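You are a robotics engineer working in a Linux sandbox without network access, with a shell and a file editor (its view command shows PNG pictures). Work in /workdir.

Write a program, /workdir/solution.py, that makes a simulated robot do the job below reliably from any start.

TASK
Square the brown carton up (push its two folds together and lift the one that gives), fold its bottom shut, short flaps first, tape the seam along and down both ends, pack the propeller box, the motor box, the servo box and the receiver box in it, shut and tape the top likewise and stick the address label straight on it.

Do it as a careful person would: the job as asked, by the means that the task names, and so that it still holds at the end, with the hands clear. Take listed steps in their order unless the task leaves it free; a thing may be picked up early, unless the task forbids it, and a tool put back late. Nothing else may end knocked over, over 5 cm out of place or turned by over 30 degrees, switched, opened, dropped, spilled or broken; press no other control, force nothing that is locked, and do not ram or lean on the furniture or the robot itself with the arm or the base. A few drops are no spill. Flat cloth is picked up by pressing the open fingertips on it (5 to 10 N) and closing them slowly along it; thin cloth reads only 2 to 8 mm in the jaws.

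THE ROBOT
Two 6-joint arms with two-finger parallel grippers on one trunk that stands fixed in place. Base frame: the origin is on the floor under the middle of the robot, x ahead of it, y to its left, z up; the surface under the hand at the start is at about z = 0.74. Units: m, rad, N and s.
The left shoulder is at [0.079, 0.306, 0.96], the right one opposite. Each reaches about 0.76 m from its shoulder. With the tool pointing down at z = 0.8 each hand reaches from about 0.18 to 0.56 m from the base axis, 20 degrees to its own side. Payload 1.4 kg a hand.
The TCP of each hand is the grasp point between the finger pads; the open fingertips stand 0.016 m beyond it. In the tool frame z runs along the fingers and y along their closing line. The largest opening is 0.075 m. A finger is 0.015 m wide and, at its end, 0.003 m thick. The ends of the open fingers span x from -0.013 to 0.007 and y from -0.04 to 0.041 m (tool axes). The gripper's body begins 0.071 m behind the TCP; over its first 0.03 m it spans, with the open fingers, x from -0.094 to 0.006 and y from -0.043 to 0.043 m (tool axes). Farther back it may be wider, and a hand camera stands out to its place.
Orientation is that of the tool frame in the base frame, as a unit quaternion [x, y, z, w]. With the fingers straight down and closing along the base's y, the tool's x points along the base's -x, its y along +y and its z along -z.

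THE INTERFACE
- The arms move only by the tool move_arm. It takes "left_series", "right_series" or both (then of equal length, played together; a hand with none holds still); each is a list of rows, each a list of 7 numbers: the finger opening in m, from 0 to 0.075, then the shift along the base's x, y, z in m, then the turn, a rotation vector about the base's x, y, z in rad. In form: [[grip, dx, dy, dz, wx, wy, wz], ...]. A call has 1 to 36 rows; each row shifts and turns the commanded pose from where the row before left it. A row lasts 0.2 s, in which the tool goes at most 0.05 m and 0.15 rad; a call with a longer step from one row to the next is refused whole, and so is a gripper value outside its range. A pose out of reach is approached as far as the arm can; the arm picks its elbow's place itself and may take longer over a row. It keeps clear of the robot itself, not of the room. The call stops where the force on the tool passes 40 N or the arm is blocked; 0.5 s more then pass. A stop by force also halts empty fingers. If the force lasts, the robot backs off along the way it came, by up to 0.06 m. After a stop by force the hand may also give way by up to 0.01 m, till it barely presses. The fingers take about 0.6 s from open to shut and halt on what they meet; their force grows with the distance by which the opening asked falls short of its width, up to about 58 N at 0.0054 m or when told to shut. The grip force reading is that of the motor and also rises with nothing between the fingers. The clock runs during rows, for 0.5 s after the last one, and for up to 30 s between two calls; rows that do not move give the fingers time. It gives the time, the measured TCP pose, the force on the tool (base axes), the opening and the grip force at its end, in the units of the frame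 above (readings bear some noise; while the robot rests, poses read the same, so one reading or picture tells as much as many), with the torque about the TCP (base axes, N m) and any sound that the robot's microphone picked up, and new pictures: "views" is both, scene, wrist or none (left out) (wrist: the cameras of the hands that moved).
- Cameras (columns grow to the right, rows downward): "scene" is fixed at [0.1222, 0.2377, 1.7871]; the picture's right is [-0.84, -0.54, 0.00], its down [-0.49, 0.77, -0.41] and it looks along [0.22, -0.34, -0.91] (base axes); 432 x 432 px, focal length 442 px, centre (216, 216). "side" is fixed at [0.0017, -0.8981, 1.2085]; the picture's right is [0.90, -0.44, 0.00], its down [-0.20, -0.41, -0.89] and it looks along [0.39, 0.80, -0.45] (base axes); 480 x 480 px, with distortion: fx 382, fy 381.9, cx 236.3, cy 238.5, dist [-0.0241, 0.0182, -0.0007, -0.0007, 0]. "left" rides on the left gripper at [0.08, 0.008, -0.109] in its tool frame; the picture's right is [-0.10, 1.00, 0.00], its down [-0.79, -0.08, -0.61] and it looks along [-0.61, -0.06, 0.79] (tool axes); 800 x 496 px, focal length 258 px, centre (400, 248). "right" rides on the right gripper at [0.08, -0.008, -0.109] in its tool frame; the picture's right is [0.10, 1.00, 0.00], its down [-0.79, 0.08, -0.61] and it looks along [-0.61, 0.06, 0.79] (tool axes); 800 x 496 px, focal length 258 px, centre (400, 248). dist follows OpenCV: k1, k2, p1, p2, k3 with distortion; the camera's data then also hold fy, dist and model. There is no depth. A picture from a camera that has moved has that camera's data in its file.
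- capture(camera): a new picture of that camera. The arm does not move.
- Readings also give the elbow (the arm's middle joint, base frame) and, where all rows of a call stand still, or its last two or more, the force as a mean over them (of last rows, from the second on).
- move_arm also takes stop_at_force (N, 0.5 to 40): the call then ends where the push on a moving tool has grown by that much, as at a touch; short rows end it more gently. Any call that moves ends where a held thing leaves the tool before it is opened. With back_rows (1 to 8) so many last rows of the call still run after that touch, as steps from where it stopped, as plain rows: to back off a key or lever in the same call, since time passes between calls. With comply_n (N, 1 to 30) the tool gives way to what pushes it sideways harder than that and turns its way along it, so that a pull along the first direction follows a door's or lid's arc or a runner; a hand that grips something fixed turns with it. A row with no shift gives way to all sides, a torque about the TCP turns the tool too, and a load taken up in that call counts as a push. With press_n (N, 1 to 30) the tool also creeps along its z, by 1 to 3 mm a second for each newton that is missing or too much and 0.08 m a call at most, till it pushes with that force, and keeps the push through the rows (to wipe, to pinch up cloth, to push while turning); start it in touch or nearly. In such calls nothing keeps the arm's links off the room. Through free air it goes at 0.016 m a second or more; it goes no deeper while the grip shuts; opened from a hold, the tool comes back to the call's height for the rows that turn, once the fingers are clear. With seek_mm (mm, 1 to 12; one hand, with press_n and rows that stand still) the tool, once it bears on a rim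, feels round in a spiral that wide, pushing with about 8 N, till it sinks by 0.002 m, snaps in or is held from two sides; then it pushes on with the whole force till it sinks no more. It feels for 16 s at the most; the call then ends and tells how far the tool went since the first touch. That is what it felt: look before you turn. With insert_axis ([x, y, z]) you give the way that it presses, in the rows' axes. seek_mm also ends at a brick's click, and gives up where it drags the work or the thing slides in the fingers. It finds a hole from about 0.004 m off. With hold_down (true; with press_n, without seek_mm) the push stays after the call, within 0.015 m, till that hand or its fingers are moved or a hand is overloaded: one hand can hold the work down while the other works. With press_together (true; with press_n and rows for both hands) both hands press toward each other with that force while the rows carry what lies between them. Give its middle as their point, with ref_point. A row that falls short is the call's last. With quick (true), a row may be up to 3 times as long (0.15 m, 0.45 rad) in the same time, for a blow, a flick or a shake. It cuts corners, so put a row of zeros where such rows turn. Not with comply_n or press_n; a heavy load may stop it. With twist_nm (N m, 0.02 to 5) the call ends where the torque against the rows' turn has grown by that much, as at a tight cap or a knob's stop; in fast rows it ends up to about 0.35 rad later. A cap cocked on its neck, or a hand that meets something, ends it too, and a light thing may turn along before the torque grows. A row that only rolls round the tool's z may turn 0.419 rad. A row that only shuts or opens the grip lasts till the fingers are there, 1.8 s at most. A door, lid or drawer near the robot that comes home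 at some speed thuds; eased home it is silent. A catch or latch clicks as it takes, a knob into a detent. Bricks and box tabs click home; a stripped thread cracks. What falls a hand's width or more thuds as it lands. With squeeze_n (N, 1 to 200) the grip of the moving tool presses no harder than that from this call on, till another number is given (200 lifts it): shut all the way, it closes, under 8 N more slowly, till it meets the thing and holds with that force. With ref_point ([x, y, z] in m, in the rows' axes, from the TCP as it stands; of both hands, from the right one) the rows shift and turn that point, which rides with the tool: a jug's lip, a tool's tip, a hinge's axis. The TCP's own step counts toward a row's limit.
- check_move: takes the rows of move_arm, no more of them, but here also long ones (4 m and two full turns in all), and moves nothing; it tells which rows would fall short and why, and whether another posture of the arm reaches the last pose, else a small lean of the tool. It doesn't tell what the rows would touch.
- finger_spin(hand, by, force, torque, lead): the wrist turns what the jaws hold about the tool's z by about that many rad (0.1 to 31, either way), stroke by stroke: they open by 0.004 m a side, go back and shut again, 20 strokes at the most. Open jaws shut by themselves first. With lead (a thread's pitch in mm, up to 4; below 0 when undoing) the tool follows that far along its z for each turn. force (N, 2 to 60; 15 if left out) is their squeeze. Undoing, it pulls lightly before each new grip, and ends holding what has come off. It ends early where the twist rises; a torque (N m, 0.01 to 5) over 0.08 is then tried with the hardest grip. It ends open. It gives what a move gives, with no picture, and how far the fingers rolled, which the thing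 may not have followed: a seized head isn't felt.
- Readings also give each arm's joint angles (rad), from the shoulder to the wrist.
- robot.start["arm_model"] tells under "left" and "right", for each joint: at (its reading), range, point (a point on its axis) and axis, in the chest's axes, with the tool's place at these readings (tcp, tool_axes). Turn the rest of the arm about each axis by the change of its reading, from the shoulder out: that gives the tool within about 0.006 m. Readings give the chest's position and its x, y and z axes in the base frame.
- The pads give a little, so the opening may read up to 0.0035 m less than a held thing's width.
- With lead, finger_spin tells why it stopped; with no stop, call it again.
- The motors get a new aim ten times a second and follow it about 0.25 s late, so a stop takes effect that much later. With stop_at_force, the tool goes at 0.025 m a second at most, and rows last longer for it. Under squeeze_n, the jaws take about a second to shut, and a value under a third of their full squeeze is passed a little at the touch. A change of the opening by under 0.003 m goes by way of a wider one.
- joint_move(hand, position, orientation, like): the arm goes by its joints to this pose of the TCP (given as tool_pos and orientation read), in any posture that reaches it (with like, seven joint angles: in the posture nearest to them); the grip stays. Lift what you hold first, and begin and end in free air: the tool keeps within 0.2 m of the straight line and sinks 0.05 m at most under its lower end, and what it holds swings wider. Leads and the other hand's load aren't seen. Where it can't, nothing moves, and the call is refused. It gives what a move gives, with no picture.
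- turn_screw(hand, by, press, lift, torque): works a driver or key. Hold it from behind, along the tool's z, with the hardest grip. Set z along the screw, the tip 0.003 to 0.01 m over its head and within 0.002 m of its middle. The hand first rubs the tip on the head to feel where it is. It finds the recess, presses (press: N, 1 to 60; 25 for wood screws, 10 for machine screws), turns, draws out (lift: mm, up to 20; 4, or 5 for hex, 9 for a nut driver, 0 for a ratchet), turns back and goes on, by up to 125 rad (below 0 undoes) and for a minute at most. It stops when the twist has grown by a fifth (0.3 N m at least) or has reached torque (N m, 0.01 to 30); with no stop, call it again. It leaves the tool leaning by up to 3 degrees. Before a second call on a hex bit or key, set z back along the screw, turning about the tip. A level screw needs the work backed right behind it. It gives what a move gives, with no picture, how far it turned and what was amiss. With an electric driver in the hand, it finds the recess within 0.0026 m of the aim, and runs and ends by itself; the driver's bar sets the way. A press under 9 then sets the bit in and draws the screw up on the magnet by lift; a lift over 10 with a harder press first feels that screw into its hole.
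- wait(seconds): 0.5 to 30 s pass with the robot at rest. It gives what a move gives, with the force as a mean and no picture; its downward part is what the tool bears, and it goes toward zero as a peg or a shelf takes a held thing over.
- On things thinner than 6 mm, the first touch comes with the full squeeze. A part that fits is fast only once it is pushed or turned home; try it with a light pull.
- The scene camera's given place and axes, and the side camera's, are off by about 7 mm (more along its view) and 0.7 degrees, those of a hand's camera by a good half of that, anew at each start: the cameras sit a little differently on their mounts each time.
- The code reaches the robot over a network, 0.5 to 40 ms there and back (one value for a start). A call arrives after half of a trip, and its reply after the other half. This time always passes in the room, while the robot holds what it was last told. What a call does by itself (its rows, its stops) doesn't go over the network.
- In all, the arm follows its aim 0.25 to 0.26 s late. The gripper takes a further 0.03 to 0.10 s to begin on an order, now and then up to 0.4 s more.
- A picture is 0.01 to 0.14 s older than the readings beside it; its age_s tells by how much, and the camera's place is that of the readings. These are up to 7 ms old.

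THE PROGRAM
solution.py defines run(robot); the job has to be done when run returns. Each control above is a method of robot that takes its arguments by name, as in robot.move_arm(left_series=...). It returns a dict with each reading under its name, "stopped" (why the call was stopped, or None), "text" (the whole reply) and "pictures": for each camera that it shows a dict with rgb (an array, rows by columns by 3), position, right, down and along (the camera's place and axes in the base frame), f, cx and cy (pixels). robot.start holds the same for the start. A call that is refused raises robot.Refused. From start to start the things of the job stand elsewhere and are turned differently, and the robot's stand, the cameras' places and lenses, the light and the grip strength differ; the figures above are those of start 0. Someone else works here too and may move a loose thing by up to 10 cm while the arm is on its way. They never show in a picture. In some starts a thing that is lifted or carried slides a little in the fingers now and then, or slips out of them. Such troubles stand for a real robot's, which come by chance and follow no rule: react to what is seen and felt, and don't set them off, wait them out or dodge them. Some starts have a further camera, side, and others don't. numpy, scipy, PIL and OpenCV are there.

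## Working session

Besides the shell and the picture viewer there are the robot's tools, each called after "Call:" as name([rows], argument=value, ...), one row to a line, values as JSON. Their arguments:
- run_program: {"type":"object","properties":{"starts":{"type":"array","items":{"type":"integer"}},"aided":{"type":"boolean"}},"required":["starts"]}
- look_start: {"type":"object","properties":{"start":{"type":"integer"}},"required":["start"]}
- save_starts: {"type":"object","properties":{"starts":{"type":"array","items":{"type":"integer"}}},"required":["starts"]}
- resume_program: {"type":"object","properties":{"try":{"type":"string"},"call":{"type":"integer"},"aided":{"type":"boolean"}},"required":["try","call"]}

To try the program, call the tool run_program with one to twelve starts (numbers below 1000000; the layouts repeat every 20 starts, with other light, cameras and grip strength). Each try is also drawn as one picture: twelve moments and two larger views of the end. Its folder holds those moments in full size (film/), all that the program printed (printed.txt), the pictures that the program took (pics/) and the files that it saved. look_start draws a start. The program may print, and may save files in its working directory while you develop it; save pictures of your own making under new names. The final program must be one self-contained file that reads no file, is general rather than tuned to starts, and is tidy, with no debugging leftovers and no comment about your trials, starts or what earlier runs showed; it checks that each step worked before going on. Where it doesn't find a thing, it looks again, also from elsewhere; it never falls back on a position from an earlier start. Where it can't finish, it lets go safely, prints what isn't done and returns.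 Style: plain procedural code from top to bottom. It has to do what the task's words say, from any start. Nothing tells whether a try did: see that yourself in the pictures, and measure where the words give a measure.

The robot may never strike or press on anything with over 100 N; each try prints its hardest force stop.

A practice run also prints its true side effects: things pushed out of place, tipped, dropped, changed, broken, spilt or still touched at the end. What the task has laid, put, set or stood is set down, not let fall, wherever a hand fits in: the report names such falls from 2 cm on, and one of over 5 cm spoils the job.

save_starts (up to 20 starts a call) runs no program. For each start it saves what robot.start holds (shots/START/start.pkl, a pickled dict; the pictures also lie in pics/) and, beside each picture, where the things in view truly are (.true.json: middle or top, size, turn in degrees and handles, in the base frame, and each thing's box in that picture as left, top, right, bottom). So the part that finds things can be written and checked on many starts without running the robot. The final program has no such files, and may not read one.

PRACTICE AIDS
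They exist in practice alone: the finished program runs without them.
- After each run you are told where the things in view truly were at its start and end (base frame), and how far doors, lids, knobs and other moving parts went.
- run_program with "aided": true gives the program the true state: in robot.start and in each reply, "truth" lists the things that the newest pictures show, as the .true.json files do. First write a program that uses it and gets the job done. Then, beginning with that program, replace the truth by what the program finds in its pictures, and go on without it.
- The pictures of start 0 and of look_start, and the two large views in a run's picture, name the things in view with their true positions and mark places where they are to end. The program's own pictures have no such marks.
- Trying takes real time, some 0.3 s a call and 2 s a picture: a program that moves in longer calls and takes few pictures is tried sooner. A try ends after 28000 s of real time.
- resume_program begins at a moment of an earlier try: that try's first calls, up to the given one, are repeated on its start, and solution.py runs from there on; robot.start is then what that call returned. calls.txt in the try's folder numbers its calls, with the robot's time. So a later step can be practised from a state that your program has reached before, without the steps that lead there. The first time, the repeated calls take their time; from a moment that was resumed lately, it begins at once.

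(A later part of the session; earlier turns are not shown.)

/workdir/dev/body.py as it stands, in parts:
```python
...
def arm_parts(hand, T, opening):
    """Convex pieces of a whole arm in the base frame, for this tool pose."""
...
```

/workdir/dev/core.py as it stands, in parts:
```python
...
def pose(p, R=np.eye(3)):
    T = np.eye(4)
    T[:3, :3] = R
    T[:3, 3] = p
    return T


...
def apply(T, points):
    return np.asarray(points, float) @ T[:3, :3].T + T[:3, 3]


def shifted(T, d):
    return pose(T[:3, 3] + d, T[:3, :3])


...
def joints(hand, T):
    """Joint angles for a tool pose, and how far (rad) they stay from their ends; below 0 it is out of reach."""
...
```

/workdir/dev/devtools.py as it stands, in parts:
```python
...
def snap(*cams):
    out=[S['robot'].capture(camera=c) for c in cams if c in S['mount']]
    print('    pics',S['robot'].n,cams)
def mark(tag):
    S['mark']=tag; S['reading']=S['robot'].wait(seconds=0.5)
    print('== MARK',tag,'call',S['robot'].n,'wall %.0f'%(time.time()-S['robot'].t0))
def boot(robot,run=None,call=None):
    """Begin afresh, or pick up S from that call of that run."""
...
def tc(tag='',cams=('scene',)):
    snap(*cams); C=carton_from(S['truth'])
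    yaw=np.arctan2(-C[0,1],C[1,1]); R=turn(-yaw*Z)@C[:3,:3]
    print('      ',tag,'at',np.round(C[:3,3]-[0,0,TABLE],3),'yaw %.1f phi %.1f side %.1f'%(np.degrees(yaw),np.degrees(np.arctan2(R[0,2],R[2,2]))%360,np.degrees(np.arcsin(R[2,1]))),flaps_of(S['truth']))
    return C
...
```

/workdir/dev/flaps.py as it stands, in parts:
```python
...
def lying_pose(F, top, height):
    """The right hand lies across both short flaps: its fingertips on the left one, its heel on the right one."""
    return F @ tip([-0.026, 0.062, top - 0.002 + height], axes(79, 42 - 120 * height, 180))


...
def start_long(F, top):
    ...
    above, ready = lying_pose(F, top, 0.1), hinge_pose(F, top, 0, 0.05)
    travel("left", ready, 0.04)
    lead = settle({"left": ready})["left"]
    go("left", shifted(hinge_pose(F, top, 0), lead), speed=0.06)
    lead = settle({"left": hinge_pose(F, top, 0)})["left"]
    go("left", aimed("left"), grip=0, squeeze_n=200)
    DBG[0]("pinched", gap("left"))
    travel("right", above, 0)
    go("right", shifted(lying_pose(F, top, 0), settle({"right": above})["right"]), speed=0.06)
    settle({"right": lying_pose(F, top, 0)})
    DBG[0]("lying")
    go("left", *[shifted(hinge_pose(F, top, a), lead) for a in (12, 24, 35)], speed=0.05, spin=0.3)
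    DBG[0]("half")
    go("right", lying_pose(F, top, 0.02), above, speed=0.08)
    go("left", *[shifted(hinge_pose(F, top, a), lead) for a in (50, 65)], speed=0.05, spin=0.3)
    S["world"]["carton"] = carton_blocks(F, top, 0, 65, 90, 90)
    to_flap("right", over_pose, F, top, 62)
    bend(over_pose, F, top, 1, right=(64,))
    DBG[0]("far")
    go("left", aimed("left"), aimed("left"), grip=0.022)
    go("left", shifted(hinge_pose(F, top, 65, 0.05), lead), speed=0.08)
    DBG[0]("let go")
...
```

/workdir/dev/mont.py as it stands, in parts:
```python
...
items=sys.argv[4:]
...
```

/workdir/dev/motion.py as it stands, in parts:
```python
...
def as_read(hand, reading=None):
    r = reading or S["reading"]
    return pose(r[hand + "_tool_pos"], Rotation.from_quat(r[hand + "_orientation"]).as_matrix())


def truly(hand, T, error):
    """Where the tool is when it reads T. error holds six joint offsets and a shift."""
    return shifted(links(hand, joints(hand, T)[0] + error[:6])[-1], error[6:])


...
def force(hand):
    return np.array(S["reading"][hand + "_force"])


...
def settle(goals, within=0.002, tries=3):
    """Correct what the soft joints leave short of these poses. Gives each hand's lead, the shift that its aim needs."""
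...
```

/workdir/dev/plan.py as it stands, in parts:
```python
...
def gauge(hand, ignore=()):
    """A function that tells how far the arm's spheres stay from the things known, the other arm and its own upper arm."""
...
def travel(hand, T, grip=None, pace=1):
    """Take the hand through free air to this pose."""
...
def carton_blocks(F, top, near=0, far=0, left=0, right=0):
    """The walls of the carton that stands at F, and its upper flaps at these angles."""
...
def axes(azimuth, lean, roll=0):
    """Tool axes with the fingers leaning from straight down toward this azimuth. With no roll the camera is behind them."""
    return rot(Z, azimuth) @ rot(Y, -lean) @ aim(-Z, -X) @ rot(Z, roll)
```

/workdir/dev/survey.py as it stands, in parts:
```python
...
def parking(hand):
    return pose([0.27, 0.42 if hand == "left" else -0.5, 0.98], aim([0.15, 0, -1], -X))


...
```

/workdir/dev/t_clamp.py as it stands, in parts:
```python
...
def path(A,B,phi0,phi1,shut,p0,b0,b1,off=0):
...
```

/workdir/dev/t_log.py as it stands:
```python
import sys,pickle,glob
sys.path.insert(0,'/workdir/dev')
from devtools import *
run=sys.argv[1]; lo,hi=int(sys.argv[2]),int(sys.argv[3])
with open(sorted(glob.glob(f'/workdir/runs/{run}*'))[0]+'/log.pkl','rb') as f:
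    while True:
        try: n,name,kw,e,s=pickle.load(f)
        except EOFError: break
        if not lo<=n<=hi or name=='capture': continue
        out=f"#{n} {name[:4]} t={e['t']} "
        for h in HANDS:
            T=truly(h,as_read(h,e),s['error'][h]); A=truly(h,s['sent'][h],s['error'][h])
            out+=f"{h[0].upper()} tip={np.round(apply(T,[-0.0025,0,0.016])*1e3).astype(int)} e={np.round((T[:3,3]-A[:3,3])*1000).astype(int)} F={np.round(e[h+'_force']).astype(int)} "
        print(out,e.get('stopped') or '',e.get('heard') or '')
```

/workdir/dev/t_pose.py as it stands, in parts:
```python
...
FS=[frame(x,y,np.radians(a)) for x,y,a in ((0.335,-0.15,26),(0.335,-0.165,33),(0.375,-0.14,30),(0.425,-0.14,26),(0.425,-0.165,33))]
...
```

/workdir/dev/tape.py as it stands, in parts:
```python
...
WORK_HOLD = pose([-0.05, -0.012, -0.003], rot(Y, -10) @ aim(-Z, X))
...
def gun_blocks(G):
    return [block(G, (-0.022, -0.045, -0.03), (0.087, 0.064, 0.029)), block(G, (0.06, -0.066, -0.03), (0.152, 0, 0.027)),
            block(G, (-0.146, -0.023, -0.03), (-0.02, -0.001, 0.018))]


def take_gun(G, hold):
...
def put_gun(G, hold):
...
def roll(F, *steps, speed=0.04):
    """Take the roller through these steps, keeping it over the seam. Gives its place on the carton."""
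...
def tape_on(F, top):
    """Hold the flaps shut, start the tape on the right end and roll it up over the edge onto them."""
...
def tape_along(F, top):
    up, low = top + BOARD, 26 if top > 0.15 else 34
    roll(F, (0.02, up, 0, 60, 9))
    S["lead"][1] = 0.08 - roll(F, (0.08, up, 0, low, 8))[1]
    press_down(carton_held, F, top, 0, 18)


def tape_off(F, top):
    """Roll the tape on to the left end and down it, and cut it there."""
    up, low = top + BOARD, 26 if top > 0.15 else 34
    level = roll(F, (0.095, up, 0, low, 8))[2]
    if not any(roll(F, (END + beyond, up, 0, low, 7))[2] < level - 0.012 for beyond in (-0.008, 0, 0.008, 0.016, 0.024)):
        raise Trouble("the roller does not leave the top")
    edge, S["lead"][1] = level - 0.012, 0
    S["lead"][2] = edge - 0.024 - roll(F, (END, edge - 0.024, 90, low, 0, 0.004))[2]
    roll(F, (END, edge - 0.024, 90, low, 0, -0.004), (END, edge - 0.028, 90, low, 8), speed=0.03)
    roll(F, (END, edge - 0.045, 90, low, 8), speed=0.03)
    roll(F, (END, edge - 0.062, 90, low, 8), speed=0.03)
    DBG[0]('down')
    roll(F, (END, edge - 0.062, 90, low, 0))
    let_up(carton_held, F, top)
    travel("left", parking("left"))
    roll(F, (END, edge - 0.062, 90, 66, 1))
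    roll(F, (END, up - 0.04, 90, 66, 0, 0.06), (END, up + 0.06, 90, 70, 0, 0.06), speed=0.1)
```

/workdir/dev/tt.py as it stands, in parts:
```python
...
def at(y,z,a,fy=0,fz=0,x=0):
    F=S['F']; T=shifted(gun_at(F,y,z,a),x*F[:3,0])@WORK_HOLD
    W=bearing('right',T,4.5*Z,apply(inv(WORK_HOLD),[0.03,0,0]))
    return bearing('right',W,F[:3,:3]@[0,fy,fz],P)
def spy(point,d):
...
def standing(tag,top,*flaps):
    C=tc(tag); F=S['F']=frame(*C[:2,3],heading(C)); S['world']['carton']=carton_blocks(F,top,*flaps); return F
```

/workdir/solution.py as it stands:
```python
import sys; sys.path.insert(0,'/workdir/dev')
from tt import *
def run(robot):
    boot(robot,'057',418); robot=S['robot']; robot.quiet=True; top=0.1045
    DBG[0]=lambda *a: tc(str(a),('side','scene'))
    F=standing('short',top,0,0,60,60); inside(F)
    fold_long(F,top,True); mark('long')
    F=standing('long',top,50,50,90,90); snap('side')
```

```bash
cd /workdir; cat dev/t_pose.py; cat > dev/t_pose4.py <<'E'
from t_pose import *
top=0.1045
def dense(parts): 
    return np.vstack([np.vstack([(1-t)*p[:,None]+t*p[None] for t in (0,0.33,0.5)]).reshape(-1,3) for p in parts])
def clear(hand,T,F,flaps,parts,which):
    S['world']={'c':[carton_blocks(F,top,*flaps)[i] for i in which]}
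    ap=arm_parts(hand,T,0); d=[gauge(hand,HANDS)(dense([ap[i]])).min() for i in parts]; return min(d)
for az,x in ((79,-0.026),(79,-0.015),(79,-0.005),(85,-0.01),(85,-0.02),(90,-0.02)):
  for h in (0.06,0.03,0):
    out=[]
    for F in FS:
        T=F@tip([x,0.062,top-0.002+h],axes(az,42-120*h,180))
        out.append([joints('right',T)[1],clear('right',T,F,(0,0,90,90),range(11),(1,))]+[clear('right',T,F,(0,a,90,90),range(11),(3,)) for a in (0,25,30,35)])
    print(az,x,h,np.min(out,0).round(3))
E
cd dev; python3 t_pose4.py
```

```text
from devtools import *
from flaps import *
S['error']={h:np.zeros(9) for h in HANDS}; S['load']={h:np.zeros((0,4)) for h in HANDS}; S['sent']={h:parking(h) for h in HANDS}; S['reading']={h+'_finger_gap':0.075 for h in HANDS}
S['world']={'room':room_blocks(frame(0.6,0,0))}
FS=[frame(x,y,np.radians(a)) for x,y,a in ((0.335,-0.15,26),(0.335,-0.165,33),(0.375,-0.14,30),(0.425,-0.14,26),(0.425,-0.165,33))]
def score(hand,T,F=None,g=0):
    q,room=joints(hand,T); P,r=balls(hand,q,g); d=gauge(hand,HANDS)(P,r).min()
    return room,d
if __name__=='__main__':
  for top in (0.1045,0.1863):
    for name,h,f in (('lying','right',lambda F:[lying_pose(F,top,z) for z in (0,0.1)]),('hinge','left',lambda F:[hinge_pose(F,top,a,o) for a,o in ((0,0.05),(0,0),(48,0))]),
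          ('longR','right',lambda F:[long_pose('right',F,top,a,o,p) for a,o,p in ((0,0.02,0),(45,0,5),(90,0,9))]),('longL','left',lambda F:[long_pose('left',F,top,a,o,p) for a,o,p in ((0,0.02,0),(45,0,5),(90,0,5))]),
          ('shortR','right',lambda F:[short_pose('right',F,top,a,o,p) for a,o,p in ((0,0.02,0),(90,0,3),(150,0,3))]),('shortL','left',lambda F:[short_pose('left',F,top,a,o,p) for a,o,p in ((0,0.02,0),(90,0,3),(150,0,3))])):
        r=np.array([[score(h,T) for T in f(F)] for F in FS]); print(top,name,'room',r[...,0].min(0).round(2),'clear',r[...,1].min(0).round(3))
    best=[]
    for az in range(-20,100,10):
      for lean in range(10,80,10):
        for roll in range(-120,121,20):
            p,n=on_flap(top,-X,0,0.06,0.06,0.02); R=axes(az,lean,roll)
            if R[0,2]<0.3: continue
            P=np.vstack(hand_parts('right',0)[1:4:2]+hand_parts('right',0)[4:]); P=apply(tip(p+0.02*X,R),P); P=P[(abs(P[:,1])<0.13)&(P[:,2]<top+0.09)]; c=(-0.0885-P[:,0]).min() if len(P) else 0.05
            r=np.array([score('right',F@tip(p,R)) for F in FS]).min(0)
            best.append((min(r[0]/8,r[1],c),az,lean,roll,*r,c))
    best.sort(reverse=True); print(np.round(best[:6],3))
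79 -0.026 0.06 [0.403 0.    0.085 0.053 0.047 0.042]
79 -0.026 0.03 [ 0.491 -0.002  0.067  0.041  0.038  0.034]
79 -0.026 0 [ 0.566 -0.001  0.057  0.024  0.018  0.014]
79 -0.015 0.06 [0.394 0.007 0.074 0.042 0.037 0.032]
79 -0.015 0.03 [0.48  0.004 0.057 0.033 0.029 0.023]
79 -0.015 0 [0.555 0.003 0.047 0.013 0.009 0.004]
79 -0.005 0.06 [0.383 0.017 0.065 0.033 0.027 0.022]
79 -0.005 0.03 [0.469 0.014 0.048 0.024 0.019 0.013]
79 -0.005 0 [ 0.543  0.013  0.037  0.004 -0.001 -0.001]
85 -0.01 0.06 [0.292 0.023 0.061 0.026 0.02  0.017]
85 -0.01 0.03 [0.366 0.021 0.039 0.018 0.016 0.01 ]
85 -0.01 0 [ 0.426  0.021  0.026 -0.002 -0.002 -0.002]
85 -0.02 0.06 [0.305 0.013 0.07  0.036 0.03  0.025]
85 -0.02 0.03 [0.38  0.011 0.048 0.024 0.023 0.02 ]
85 -0.02 0 [ 0.442  0.011  0.036  0.003 -0.001 -0.001]
90 -0.02 0.06 [0.229 0.022 0.062 0.026 0.021 0.017]
90 -0.02 0.03 [0.295 0.022 0.036 0.015 0.015 0.013]
90 -0.02 0 [ 0.347  0.022  0.022 -0.002 -0.002 -0.002]
```

```bash
cd /workdir; python3 dev/mont.py 060 3 530 435:130,90,370,330 436:120,60,330,270 438:130,90,370,330 447:130,90,370,330 459:130,90,370,330 469:130,90,370,330; python3 dev/t_log.py 060 428 437
```

```text
(1590, 1060)
#429 move t=713.0 L tip=[409 -37 901] e=[ 0  0 -1] F=[0 1 1] R tip=[ 316 -110  942] e=[ 0 -2 -1] F=[2 0 0]   
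#430 move t=713.7 L tip=[409 -37 901] e=[ 0  0 -1] F=[-2  1  3] R tip=[ 315 -108  942] e=[-1 -2 -1] F=[3 0 0]   
#431 move t=715.4 L tip=[409 -37 901] e=[ 0  0 -1] F=[0 2 0] R tip=[ 311 -112  904] e=[-6 -3 62] F=[-1  0 -1]  stopped in row 6 (right hand): the force on the tool passed its limit at 41 N (the readings are from after the stop); the commanded pose is now the measured one 
#432 move t=716.4 L tip=[408 -38 901] e=[-1  0 -1] F=[0 0 0] R tip=[ 308 -111  847] e=[-7 -2  5] F=[0 0 4]   
#433 move t=717.1 L tip=[408 -37 901] e=[-1  0 -1] F=[0 0 1] R tip=[ 312 -108  844] e=[-10  -1   5] F=[-4  0  4]   
#434 move t=717.8 L tip=[408 -37 901] e=[-1  0 -1] F=[0 0 0] R tip=[ 314 -108  843] e=[-11  -1   6] F=[-5  0  3]   
#437 move t=721.0 L tip=[379 -51 892] e=[-2 -1  0] F=[-3  2  7] R tip=[ 317 -108  843] e=[-8 -1  6] F=[-1  0  4]   
```

View /workdir/tmp/m.png

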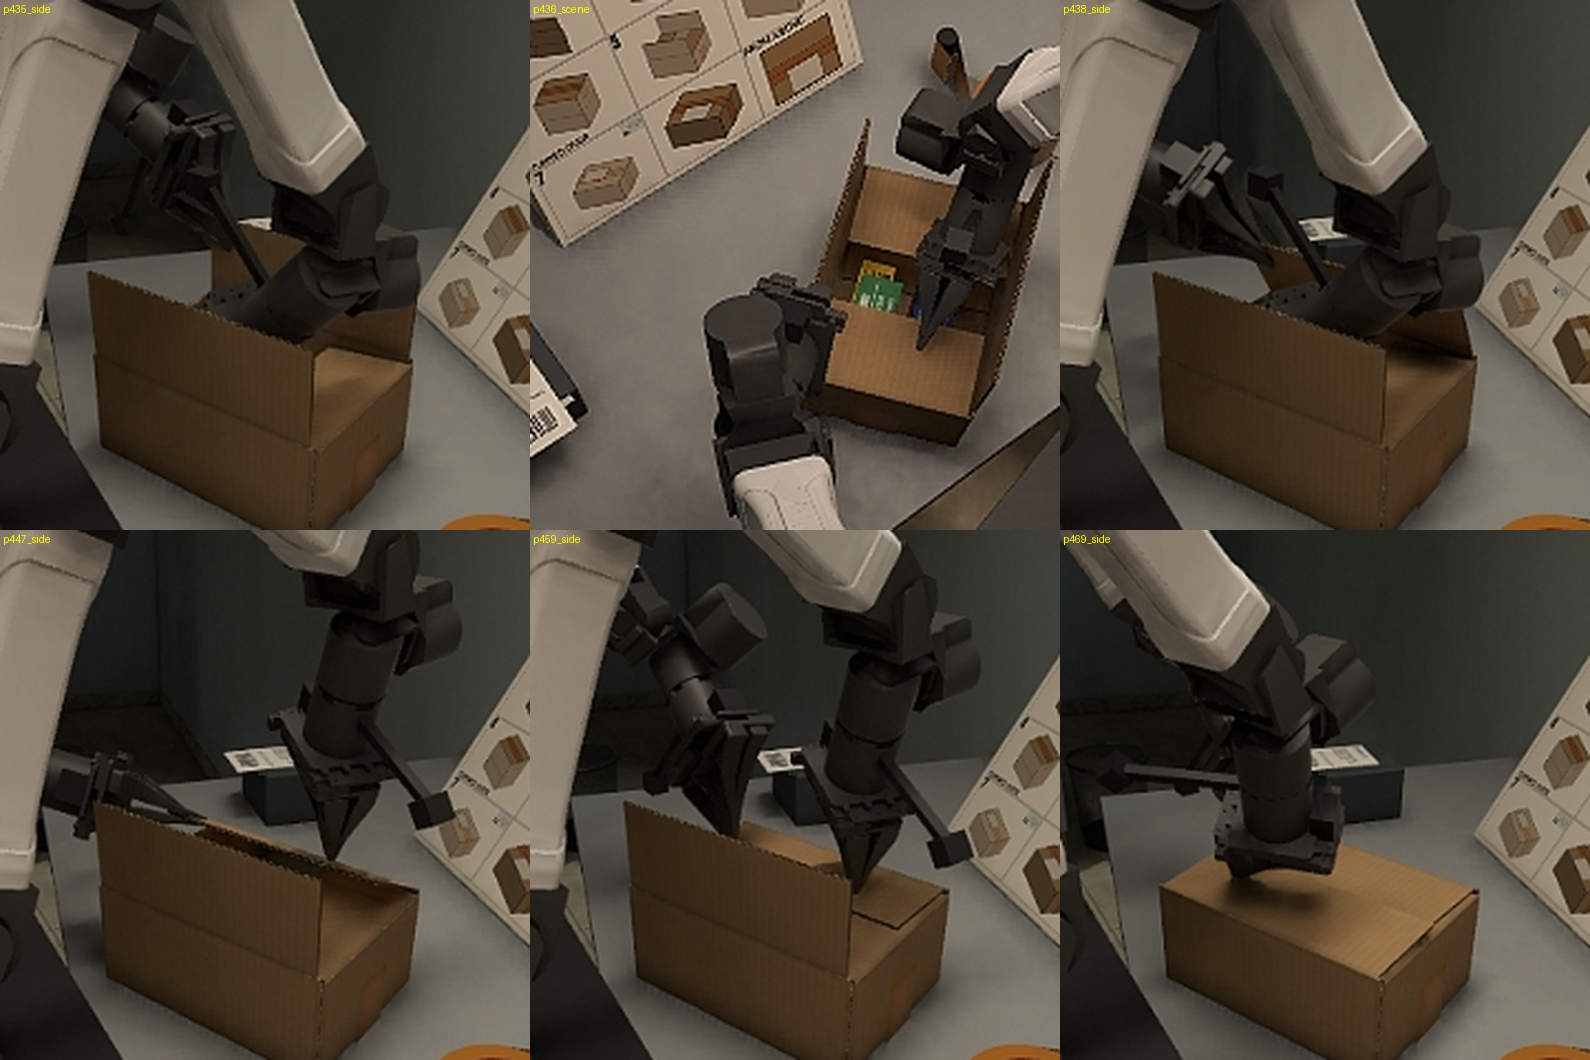

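```bash
cd /workdir; python3 - <<'E'
s=open('dev/flaps.py').read()
s=s.replace("""    return F @ tip([-0.026, 0.062, top - 0.002 + height], axes(79, 42 - 120 * height, 180))""","""    at = lambda *values: np.interp(height, [0, 0.035], values)
    return F @ tip([at(-0.023, -0.006), 0.062, top - 0.002 + height], axes(at(79, 84), 42 - 120 * height, 180))""")
s=s.replace("""    go("right", shifted(lying_pose(F, top, 0), settle({"right": above})["right"]), speed=0.06)
""","""    ahead = settle({"right": above})["right"]
    go("right", *[shifted(lying_pose(F, top, height), ahead) for height in (0.035, 0)], speed=0.06)
""")
s=s.replace("""    go("right", lying_pose(F, top, 0.02), above, speed=0.08)""","""    go("right", shifted(lying_pose(F, top, 0), 0.1 * Z), speed=0.08)""")
open('dev/flaps.py','w').write(s)
E
cat runs/05[0-3]*/solution.py | head -80
```

```text
import sys; sys.path.insert(0,'/workdir/dev')
from tt import *
def standing(tag,*flaps):
    C=tc(tag); F=S['F']=frame(*C[:2,3],heading(C)); S['world']['carton']=carton_blocks(F,0.1863,*flaps); return F
def run(robot):
    boot(robot,'049',204); robot=S['robot']; top=0.1863; robot.quiet=True
    F=S['F']; S['lead']=np.array([0.008,0.005,0]); G2=S['G']
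    def dbg(*a):
        print(*[np.round(v,3) for v in a if not isinstance(v,str)],S['reading'].get('heard'))
        if isinstance(a[0],str): show(a[0],('scene','side')); mark(a[0])
    DBG[0]=dbg
    tape_off(F,top); mark('taped')
    F=standing('taped',90,90,90,90)
    travel('right',shifted(G2@WORK_HOLD,0.1*Z),pace=0.7)
    spy(apply(F,[0,END,top-0.03]),F[:3,:3]@[0.1,0.22,0.1]); show('spy',('left','side','scene'))
import sys; sys.path.insert(0,'/workdir/dev')
from tt import *
def standing(tag,*flaps):
    C=tc(tag); F=S['F']=frame(*C[:2,3],heading(C)); S['world']['carton']=carton_blocks(F,0.1863,*flaps); return F
def run(robot):
    boot(robot,'049',204); robot=S['robot']; top=0.1863; robot.quiet=True
    F=S['F']; S['lead']=np.array([0.008,0.005,0]); G2=S['G']
    def dbg(*a):
        print(*[np.round(v,3) for v in a if not isinstance(v,str)],S['reading'].get('heard'))
        if isinstance(a[0],str): show(a[0],('scene','side')); mark(a[0])
    DBG[0]=dbg
    tape_off(F,top); mark('taped')
    F=standing('taped',90,90,90,90)
    travel('right',shifted(G2@WORK_HOLD,0.1*Z),pace=0.7)
    spy(apply(F,[0,END,top-0.03]),F[:3,:3]@[0.1,0.22,0.1]); show('spy',('left','side','scene'))
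import sys; sys.path.insert(0,'/workdir/dev')
from tt import *
def standing(tag,*flaps):
    C=tc(tag); F=S['F']=frame(*C[:2,3],heading(C)); S['world']['carton']=carton_blocks(F,0.1863,*flaps); return F
def run(robot):
    boot(robot,'047',134); robot=S['robot']; top=0.1863; robot.quiet=True
    F=standing('up')
    crease(short_pose,F,top,(0,15,30,50,70,90,105),3,10); F=standing('short',0,0,60,60)
    ready = {h: long_pose(h, F, top, 0, 0.02) for h in HANDS}
    for hand in HANDS[::-1]: travel(hand, ready[hand], 0)
    settle(ready); robot.quiet=False
    for a in (0,10,20,35,50,70,90):
        go_both(*[[long_pose(h, F, top, a, 0, 5 * min(1, a / 30))] for h in HANDS], speed=0.06); tc(a)
import sys; sys.path.insert(0,'/workdir/dev')
from tt import *
def run(robot):
    boot(robot,'051',220); robot=S['robot']; top=0.1863; robot.quiet=True
    C=tc('taped'); F=S['F']=frame(*C[:2,3],heading(C)); S['world']['carton']=carton_blocks(F,top,90,90,90,90)
    G2=S['G']
    travel('right',shifted(G2@WORK_HOLD,0.05*Z),pace=0.7)
    put_gun(shifted(G2,[0.03,-0.0,0]),WORK_HOLD); travel('right',parking('right')); mark('gun down')
    t=thing('address label'); print(t,thing('label feeder'))
    L=pose(t['centre'],rot(Z,t['yaw'])); f=thing('label feeder'); S['world']['feeder']=[block(frame(*f['centre'][:2],np.radians(f['yaw'])),(-0.07,-0.07,0),(0.07,0.07,0.08))]
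    for d in ([-0.17,0.0,0.06],[-0.12,0.13,0.06],[-0.06,0.02,0.17],[-0.1,-0.12,0.08]):
        try: spy(L[:3,3]+[-0.02,0,0],np.array(d)); snap('left')
        except Trouble as e: print(e)
```

```bash
cd /workdir; python3 - <<'E'
s=open('dev/tape.py').read()
s=s.replace("""    roll(F, (END, edge - 0.062, 90, low, 0))
""","""    roll(F, (END, edge - 0.062, 90, low, 0, 0.004))
""")
open('dev/tape.py','w').write(s)
E
cat > solution.py <<'E'
import sys; sys.path.insert(0,'/workdir/dev')
from tt import *
def run(robot):
    boot(robot,'060',473); robot=S['robot']; robot.quiet=True; top=0.1045
    F=standing('long',top,53,53,90,90)
    G=pose([0.387,-0.451,0.769],rot(Z,21)); S['world']['gun']=gun_blocks(G)
    travel('left',parking('left'))
    take_gun(G,WORK_HOLD); S['hold']=WORK_HOLD
    go('right',shifted(G@WORK_HOLD,0.05*Z),speed=0.06); mark('gun')
    def dbg(*a):
        print(*[np.round(v,3) for v in a if not isinstance(v,str)],S['reading'].get('heard'),np.round(force('right')))
        if isinstance(a[0],str) or a[0][4]>5: tc('',('side',))
    DBG[0]=dbg
    tape_on(F,top); mark('on')
    tape_along(F,top); mark('along')
    tape_off(F,top); mark('taped')
    F=standing('taped',top,90,90,90,90)
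    travel('right',shifted(G@WORK_HOLD,0.05*Z),pace=0.7)
    put_gun(G,WORK_HOLD); travel('right',parking('right')); mark('gun down')
    spy(apply(F,[0,END,top-0.03]),F[:3,:3]@[0.05,0.2,0.12]); snap('left','scene','side')
E
python3 dev/dry.py 060 473
```

```text
   tight go take_gun run {'right gun': '(0.007, 1)'}
   tight go take_gun run {'right gun': '(-0.018, 1)'}
08] None [1. 1. 0.]
    pics 498 ('side',)
        at [ 0.364 -0.159  0.052] yaw 24.8 phi 0.0 side 0.0 BT=52 BW=92 FT=53 LT=89 LW=88 RT=89 RW=88
[ -0.124   0.126 -90.    112.      7.   ] [ 0.   -0.07  0.15] [ 0.019  0.    -0.008] None [1. 1. 0.]
    pics 500 ('side',)
        at [ 0.364 -0.159  0.052] yaw 24.8 phi 0.0 side 0.0 BT=52 BW=92 FT=53 LT=89 LW=88 RT=89 RW=88
[ -0.124   0.132 -90.    112.      7.   ] [ 0.    -0.07   0.156] [ 0.019  0.    -0.008] None [1. 1. 0.]
    pics 502 ('side',)
        at [ 0.364 -0.159  0.052] yaw 24.8 phi 0.0 side 0.0 BT=52 BW=92 FT=53 LT=89 LW=88 RT=89 RW=88

Traceback (most recent call last):
  File "/workdir/dev/dry.py", line 42, in <module>
    runpy.run_path('/workdir/solution.py')['run'](Fake()); print('dry run ok, t =',S['reading']['t'],file=out)
    ~~~~~~~~~~~~~~~~~~~~~~~~~~~~~~~~~~~~~~~~~~~~~^^^^^^^^
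  File "/workdir/solution.py", line 14, in run
    tape_on(F,top); mark('on')
    ~~~~~~~^^^^^^^
  File "/workdir/dev/tape.py", line 94, in tape_on
    raise Trouble("the roller does not climb onto the carton")
motion.Trouble: the roller does not climb onto the carton
```

Call:
resume_program(try="060_start2", call=473, aided=true)

```text
start 2: the program crashed; ended at 840 s after 34 calls; force stops 1, the hardest at 41 N; side effects: parcel back top is still touched; parcel front top is still touched; parcel gun is still touched; picture: runs/061_start2/film.png
truly, at the start (base frame, m): brown carton middle [0.401, -0.038, 0.742], turned -103.0 degrees; propeller box middle [0.577, -0.165, 0.757], turned -105.0 degrees; brown carton inside top [0.357, -0.029, 0.828], turned -103.0 degrees; motor box middle [0.305, 0.18, 0.76], turned 82.0 degrees; servo box middle [0.456, 0.267, 0.758], turned -66.0 degrees; receiver box middle [0.465, 0.155, 0.753], turned 115.0 degrees; address label middle [0.581, 0.193, 0.815], turned -103.0 degrees; brown carton back bottom flap middle [0.272, -0.184, 0.752], turned to 0.0 degrees (shut 90.0, open 0.0); brown carton back wall middle [0.364, -0.204, 0.752], turned to 178.0 degrees (shut 90.0, open 0.0); brown carton front bottom flap middle [0.309, -0.018, 0.742], turned to 0.0 degrees (shut 90.0, open 0.0); brown carton right bottom flap middle [0.268, -0.219, 0.745], turned to -0.0 degrees (shut 90.0, open 0.0); brown carton left bottom flap middle [0.321, 0.016, 0.749], turned to 0.0 degrees (shut 90.0, open 0.0); brown carton right wall middle [0.356, -0.239, 0.745], turned to 2.0 degrees (shut 90.0, open 0.0); brown carton left wall middle [0.409, -0.004, 0.749], turned to 2.0 degrees (shut 90.0, open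 0.0); brown carton back top flap middle [0.455, -0.225, 0.752], turned to 0.0 degrees (shut 90.0, open 0.0); brown carton front top flap middle [0.493, -0.059, 0.742], turned to 0.0 degrees (shut 90.0, open 0.0)
truly, at the end (base frame, m): brown carton middle [0.44, -0.12, 0.792], turned -67.0 degrees; address label middle [0.581, 0.193, 0.815], turned -103.0 degrees; brown carton left top flap middle [0.332, -0.084, 0.839], turned to 90.0 degrees (shut 90.0, open 0.0); brown carton left wall middle [0.313, -0.045, 0.792], turned to 87.7 degrees (shut 90.0, open 0.0); brown carton front top flap middle [0.4, -0.137, 0.843], turned to 90.3 degrees (shut 90.0, open 0.0); brown carton back top flap middle [0.323, -0.177, 0.844], turned to 88.9 degrees (shut 90.0, open 0.0); red tape gun middle [0.451, -0.372, 0.95], turned 123.0 degrees; brown carton back wall middle [0.283, -0.194, 0.792], turned to 92.3 degrees (shut 90.0, open 0.0); brown carton right top flap middle [0.391, -0.23, 0.839], turned to 90.0 degrees (shut 90.0, open 0.0); brown carton right wall middle [0.41, -0.269, 0.792], turned to 87.7 degrees (shut 90.0, open 0.0); carton leaflet middle [0.747, -0.203, 0.873], turned -103.0 degrees; label feeder middle [0.607, 0.187, 0.777], turned -103.0 degrees
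truly, parts that move: brown carton back bottom flap turns from 90 (shut) to 0 (open) degrees: 0 at the start, 0 to 90 on the way, 90 at the end; brown carton back wall turns from 90 (shut) to 0 (open) degrees: 178 at the start, 92.3 to 178 on the way, 92.3 at the end; brown carton front bottom flap turns from 90 (shut) to 0 (open) degrees: 0 at the start, 0 to 90 on the way, 90 at the end; brown carton right bottom flap turns from 90 (shut) to 0 (open) degrees: -0 at the start, -0 to 89.8 on the way, 89.7 at the end; brown carton left bottom flap turns from 90 (shut) to 0 (open) degrees: 0 at the start, 0 to 0 on the way, 0 at the end; brown carton right wall turns from 90 (shut) to 0 (open) degrees: 2 at the start, 2 to 87.7 on the way, 87.7 at the end; brown carton left wall turns from 90 (shut) to 0 (open) degrees: 2 at the start, 2 to 87.7 on the way, 87.7 at the end; brown carton back top flap turns from 90 (shut) to 0 (open) degrees: 0 at the start, -1.6 to 88.9 on the way, 88.9 at the end
Traceback (most recent call last):
  File "solution.py", line 14, in run
    tape_on(F,top); mark('on')
    ~~~~~~~^^^^^^^
  File "/workdir/dev/tape.py", line 94, in tape_on
    raise Trouble("the roller does not climb onto the carton")
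motion.Trouble: the roller does not climb onto the carton
```

```bash
cd /workdir; dev/V 5 380 side:120,100,400,380
```

```text
resumed; off by [array([0. , 0.4, 0. ]), array([0., 0., 0.])]
       long at [ 0.364 -0.159  0.052] yaw 24.8 phi 0.1 side 0.0 BT=52 BW=92 FB=90 FT=53 LT=89 LW=88 RB=90 RT=89 RW=88
== MARK gun call 484 wall 14
[ -0.124   0.043 -90.    120.      0.      0.015] [ 0.    -0.154  0.045] [-0.  0.  0.] None [ 2. -4. -5.]
[ -0.124   0.043 -90.    120.      0.      0.004] [ 0.003 -0.152  0.043] [-0.002  0.    -0.002] None [ 2. -5. -2.]
#492 t=832.1 R e=[ 20 -36   5] a=19.2 F=[  4 -11  -1] g=0.0221  {'heard': 'rip'}
[ -0.124   0.043 -90.    120.      8.   ] [ 0.    -0.142  0.045] [-0.002  0.    -0.002] rip [  4. -11.  -1.]
        at [ 0.363 -0.158  0.052] yaw 24.5 phi 0.1 side 0.0 BT=89 BW=92 FB=90 FT=90 LT=90 LW=88 RB=90 RT=90 RW=88
[ -0.124   0.088 -90.    120.      8.   ] [-0.002 -0.137  0.087] [-0.001  0.    -0.002] None [ 4. -8. -8.]
        at [ 0.361 -0.157  0.052] yaw 24.0 phi 0.1 side 0.0 BT=89 BW=92 FB=90 FT=90 LT=90 LW=88 RB=90 RT=90 RW=88
#496 t=835.6 R e=[ 14 -30   4] a=14.7 F=[ 5 -8 -5] g=0.0223  {'heard': 'snap, rip'}
[ -0.124   0.102 -90.    112.      7.   ] [-0.    -0.132  0.107] [-0.001  0.    -0.002] snap, rip [ 5. -8. -5.]
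        at [ 0.361 -0.157  0.052] yaw 24.0 phi 0.1 side 0.0 BT=89 BW=92 FB=90 FT=90 LT=90 LW=88 RB=90 RT=90 RW=88
[ -0.124   0.108 -90.    112.      7.   ] [-0.001 -0.133  0.11 ] [-0.     0.    -0.002] None [ 4. -6. -6.]
        at [ 0.361 -0.157  0.052] yaw 24.0 phi 0.1 side 0.0 BT=89 BW=92 FB=90 FT=90 LT=90 LW=88 RB=90 RT=90 RW=88
[ -0.124   0.114 -90.    112.      7.   ] [-0.001 -0.133  0.116] [ 0.     0.    -0.002] None [ 3. -6. -6.]
        at [ 0.361 -0.157  0.052] yaw 24.0 phi 0.1 side 0.0 BT=89 BW=92 FB=90 FT=90 LT=90 LW=88 RB=90 RT=90 RW=88
[ -0.124   0.12  -90.    112.      7.   ] [-0.    -0.133  0.121] [ 0.001  0.    -0.002] None [ 4. -7. -8.]
        at [ 0.361 -0.157  0.052] yaw 24.0 phi 0.1 side 0.0 BT=89 BW=92 FB=90 FT=90 LT=90 LW=88 RB=90 RT=90 RW=88
#504 t=838.9 R e=[ 13 -29   0] a=14.8 F=[ 3 -6 -7] g=0.0223  {'heard': 'rip'}
[ -0.124   0.126 -90.    112.      7.   ] [ 0.    -0.133  0.127] [ 0.     0.    -0.002] rip [ 3. -6. -7.]
        at [ 0.361 -0.157  0.052] yaw 24.0 phi 0.1 side 0.0 BT=89 BW=92 FB=90 FT=90 LT=90 LW=88 RB=90 RT=90 RW=88
[ -0.124   0.132 -90.    112.      7.   ] [ 0.    -0.132  0.134] [ 0.     0.    -0.002] None [ 3. -7. -7.]
        at [ 0.361 -0.157  0.052] yaw 24.0 phi 0.1 side 0.0 BT=89 BW=92 FB=90 FT=90 LT=90 LW=88 RB=90 RT=90 RW=88
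(1900, 760)
```

View /workdir/tmp/m.png

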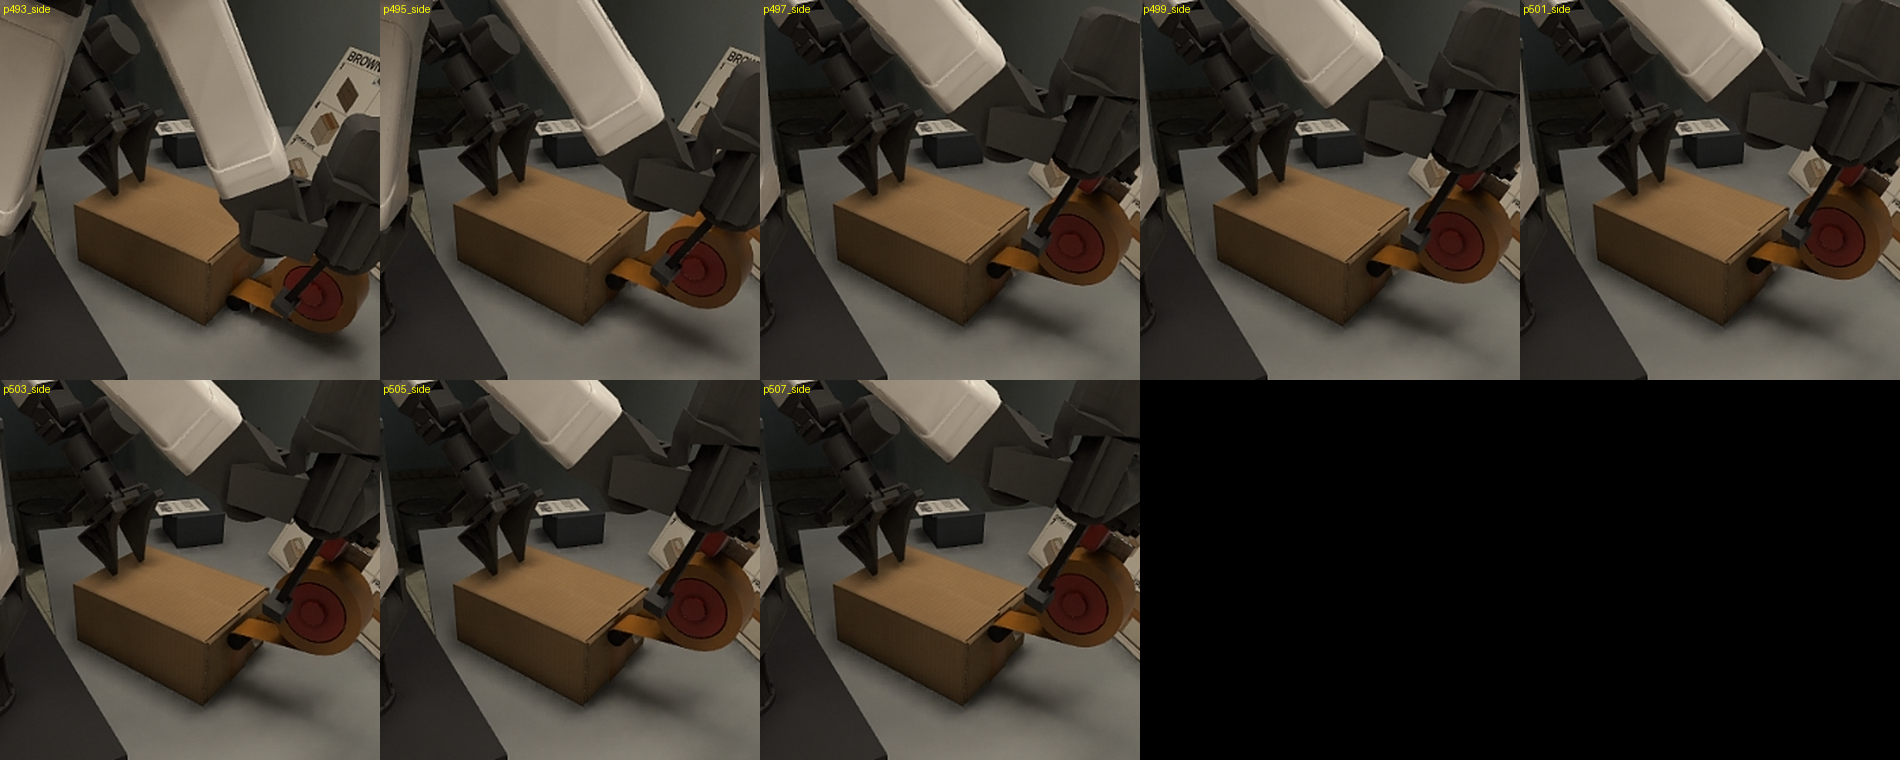

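```bash
cd /workdir; cat > dev/t_gun3.py <<'E'
import sys,pickle,glob
sys.path.insert(0,'/workdir/dev')
from tt import *
run,lo,hi=sys.argv[1],int(sys.argv[2]),int(sys.argv[3])
with open(glob.glob(f'/workdir/runs/{run}*')[0]+'/log.pkl','rb') as f:
    while True:
        try: n,name,kw,e,s=pickle.load(f)
        except EOFError: break
        if name!='capture': last=e
        g=[t for t in e.get('truth',[]) if 'gun' in t['name']]
        if g and lo<=n<=hi and name=='capture':
            G=truly('right',as_read('right',last),s['error']['right'])@inv(s.get('hold',WORK_HOLD)); t=g[0]
            print(n,'true-meas in gun',(apply(inv(G),t['centre'])*1e3).round(),'meas yaw %.0f tilt %.0f'%(np.degrees(np.arctan2(G[1,0],G[0,0])),np.degrees(np.arccos(G[2,2]))),t['yaw'],t['tilt'],last['right_finger_gap'],{k:v for k,v in t.items() if k not in('name','centre','yaw','tilt','size','box')})
E
python3 dev/t_gun3.py 061 473 510; python3 dev/t_gun3.py 048 170 230|cut -c1-250;  python3 dev/t_gun3.py 049 170 230|cut -c1-250; python3 dev/t_log.py 061 474 492; python3 dev/mont.py 061 2 800 495:230,170,400,360 507:230,170,400,360
```

```text
474 true-meas in gun [-352.  184.  -81.] meas yaw 131 tilt 32 21.0 0 0.0001 {'foot_top_z': [0.74, 0.798], 'handles': [[0.306, -0.501, 0.769]]}
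493 true-meas in gun [27.  5.  6.] meas yaw 111 tilt 91 119.0 88 0.0221 {'foot_top_z': [0.688, 1.02], 'handles': [[0.473, -0.411, 0.944]]}
495 true-meas in gun [28.  7.  6.] meas yaw 112 tilt 90 120.0 87 0.0222 {'foot_top_z': [0.727, 1.059], 'handles': [[0.471, -0.409, 0.983]]}
497 true-meas in gun [29.  8.  8.] meas yaw 111 tilt 91 122.0 87 0.0223 {'foot_top_z': [0.757, 1.09], 'handles': [[0.461, -0.387, 1.017]]}
499 true-meas in gun [29.  8.  7.] meas yaw 112 tilt 91 123.0 87 0.0223 {'foot_top_z': [0.76, 1.094], 'handles': [[0.461, -0.386, 1.021]]}
501 true-meas in gun [29.  8.  8.] meas yaw 112 tilt 91 123.0 87 0.0223 {'foot_top_z': [0.766, 1.1], 'handles': [[0.461, -0.386, 1.026]]}
503 true-meas in gun [30.  8.  8.] meas yaw 112 tilt 91 123.0 87 0.0223 {'foot_top_z': [0.771, 1.105], 'handles': [[0.462, -0.385, 1.032]]}
505 true-meas in gun [29.  8.  8.] meas yaw 112 tilt 91 123.0 87 0.0223 {'foot_top_z': [0.777, 1.111], 'handles': [[0.462, -0.385, 1.037]]}
507 true-meas in gun [30.  8.  8.] meas yaw 112 tilt 91 123.0 87 0.0223 {'foot_top_z': [0.783, 1.117], 'handles': [[0.462, -0.385, 1.044]]}
192 true-meas in gun [-3.  1. -1.] meas yaw -62 tilt 90 -59.0 92 0.0218 {'foot_top_z': [0.899, 1.162], 'handles': [[0.265, 0.107, 1.062]]}
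193 true-meas in gun [-3.  1. -1.] meas yaw -62 tilt 90 -59.0 92 0.0218 {'foot_top_z': [0.899, 1.163], 'handles': [[0.265, 0.107, 1.063]]}
198 true-meas in gun [-6. -1. -0.] meas yaw -57 tilt 91 -53.0 93 0.0218 {'foot_top_z': [0.898, 1.169], 'handles': [[0.255, 0.122, 1.068]]}
199 true-meas in gun [-6. -2. -1.] meas yaw -57 tilt 91 -53.0 93 0.0218 {'foot_top_z': [0.898, 1.169], 'handles': [[0.254, 0.122, 1.068]]}
209 true-meas in gun [-1. -4. -5.] meas yaw -60 tilt 91 -36.0 100 0.0218 {'foot_top_z': [0.97, 1.306], 'handles': [[0.237, 0.06, 1.217]]}
176 true-meas in gun [2. 9. 1.] meas yaw 22 tilt 2 21.0 3 0.0219 {'foot_top_z': [0.774, 0.848], 'handles': [[0.254, -0.508, 0.814]]}
195 true-meas in gun [-5.  2.  0.] meas yaw -62 tilt 90 -60.0 90 0.0219 {'foot_top_z': [0.924, 1.164], 'handles': [[0.235, 0.091, 1.067]]}
196 true-meas in gun [-5.  2.  0.] meas yaw -62 tilt 90 -61.0 90 0.0219 {'foot_top_z': [0.924, 1.164], 'handles': [[0.235, 0.091, 1.067]]}
202 true-meas in gun [-4.  3.  0.] meas yaw -62 tilt 90 -60.0 91 0.0219 {'foot_top_z': [0.924, 1.166], 'handles': [[0.234, 0.092, 1.069]]}
203 true-meas in gun [-4.  3.  0.] meas yaw -62 tilt 90 -60.0 91 0.0219 {'foot_top_z': [0.924, 1.166], 'handles': [[0.234, 0.092, 1.069]]}
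209 true-meas in gun [-6.  3.  2.] meas yaw -69 tilt 86 -68.0 87 0.0219 {'foot_top_z': [0.927, 1.067], 'handles': [[0.233, 0.126, 0.983]]}
210 true-meas in gun [-6.  3.  2.] meas yaw -69 tilt 86 -68.0 87 0.0219 {'foot_top_z': [0.927, 1.067], 'handles': [[0.233, 0.126, 0.983]]}
218 true-meas in gun [-4. -4.  7.] meas yaw -60 tilt 91 -69.0 87 0.0221 {'foot_top_z': [0.973, 1.307], 'handles': [[0.252, 0.071, 1.22]]}
222 true-meas in gun [0. 9. 6.] meas yaw 23 tilt 3 23.0 2 0.0221 {'foot_top_z': [0.831, 0.899], 'handles': [[0.252, -0.513, 0.862]]}
223 true-meas in gun [0. 9. 6.] meas yaw 23 tilt 3 23.0 2 0.0221 {'foot_top_z': [0.831, 0.899], 'handles': [[0.252, -0.513, 0.862]]}
224 true-meas in gun [0. 9. 6.] meas yaw 23 tilt 3 23.0 2 0.0221 {'foot_top_z': [0.831, 0.899], 'handles': [[0.252, -0.513, 0.862]]}
#475 move t=795.8 L tip=[282 419 962] e=[ 7 -1 -2] F=[3 2 0] R tip=[ 282 -127  901] e=[-3 -1  1] F=[2 0 1]   
#476 move t=803.0 L tip=[277 419 962] e=[ 2 -1 -2] F=[1 1 0] R tip=[ 339 -484  809] e=[-5 -4  0] F=[-2  1  0]   
#477 move t=803.7 L tip=[277 419 962] e=[ 2 -1 -2] F=[1 2 0] R tip=[ 344 -481  811] e=[-5 -4  0] F=[-2  2  0]   
#478 move t=805.0 L tip=[277 418 962] e=[ 2 -1 -2] F=[1 0 0] R tip=[ 377 -494  771] e=[ 26 -17  21] F=[ 1 -4 15]   
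#479 move t=806.2 L tip=[277 419 962] e=[ 2 -1 -2] F=[1 0 0] R tip=[ 330 -472  739] e=[12 -9 10] F=[-3  1 22]   
#480 move t=806.9 L tip=[277 419 962] e=[ 2 -1 -2] F=[1 0 1] R tip=[ 330 -473  741] e=[ 2 -4  3] F=[-1  2  2]   
#481 move t=807.6 L tip=[277 419 962] e=[ 2 -1 -2] F=[2 0 0] R tip=[ 337 -480  747] e=[-2 -5  1] F=[-1  1  1]   
#482 move t=808.6 L tip=[277 419 962] e=[ 2 -1 -2] F=[0 1 1] R tip=[ 335 -477  747] e=[-4 -2  1] F=[-2  2  0]   
#483 move t=810.1 L tip=[277 418 962] e=[ 2 -1 -2] F=[2 0 0] R tip=[ 331 -488  793] e=[-13  -7  -7] F=[ 3 -2 -6]   
#484 wait t=811.1 L tip=[277 418 962] e=[ 2 -1 -2] F=[1 1 1] R tip=[ 331 -487  793] e=[-13  -7  -7] F=[ 2 -2 -6]   
#485 move t=819.2 L tip=[276 418 962] e=[ 1 -1 -2] F=[0 0 0] R tip=[ 513 -454  935] e=[-5 -7 -9] F=[ 0 -1 -3]   
#486 move t=820.0 L tip=[276 418 962] e=[ 1 -1 -2] F=[1 0 0] R tip=[ 506 -435  927] e=[-5 -7 -8] F=[ 0  0 -2]   
#487 move t=824.2 L tip=[327 -88 906] e=[-5  3 -5] F=[ 2 -3  0] R tip=[ 506 -433  928] e=[-5 -6 -7] F=[-3  0 -2]   
#488 move t=824.9 L tip=[333 -92 911] e=[-4  2 -6] F=[ 0  1 -1] R tip=[ 506 -433  928] e=[-5 -6 -7] F=[-1  0 -2]   
#489 move t=828.1 L tip=[331 -88 847] e=[ 19 -30  23] F=[ 1 -3 10] R tip=[ 506 -433  928] e=[-5 -6 -7] F=[ 0  0 -2]   
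#490 move t=829.4 L tip=[331 -88 846] e=[ 19 -30  22] F=[ 1 -2 10] R tip=[ 496 -410  927] e=[-5 -6 -8] F=[ 2 -4 -5]   
#491 move t=830.4 L tip=[331 -88 846] e=[ 19 -30  22] F=[ 1 -2 10] R tip=[ 493 -404  930] e=[-3 -9 -3] F=[ 2 -5 -2]   
#492 move t=832.1 L tip=[331 -87 846] e=[ 18 -29  22] F=[-1  0 15] R tip=[ 489 -398  930] e=[ 20 -36   5] F=[  4 -11  -1]   rip
(1600, 894)
```

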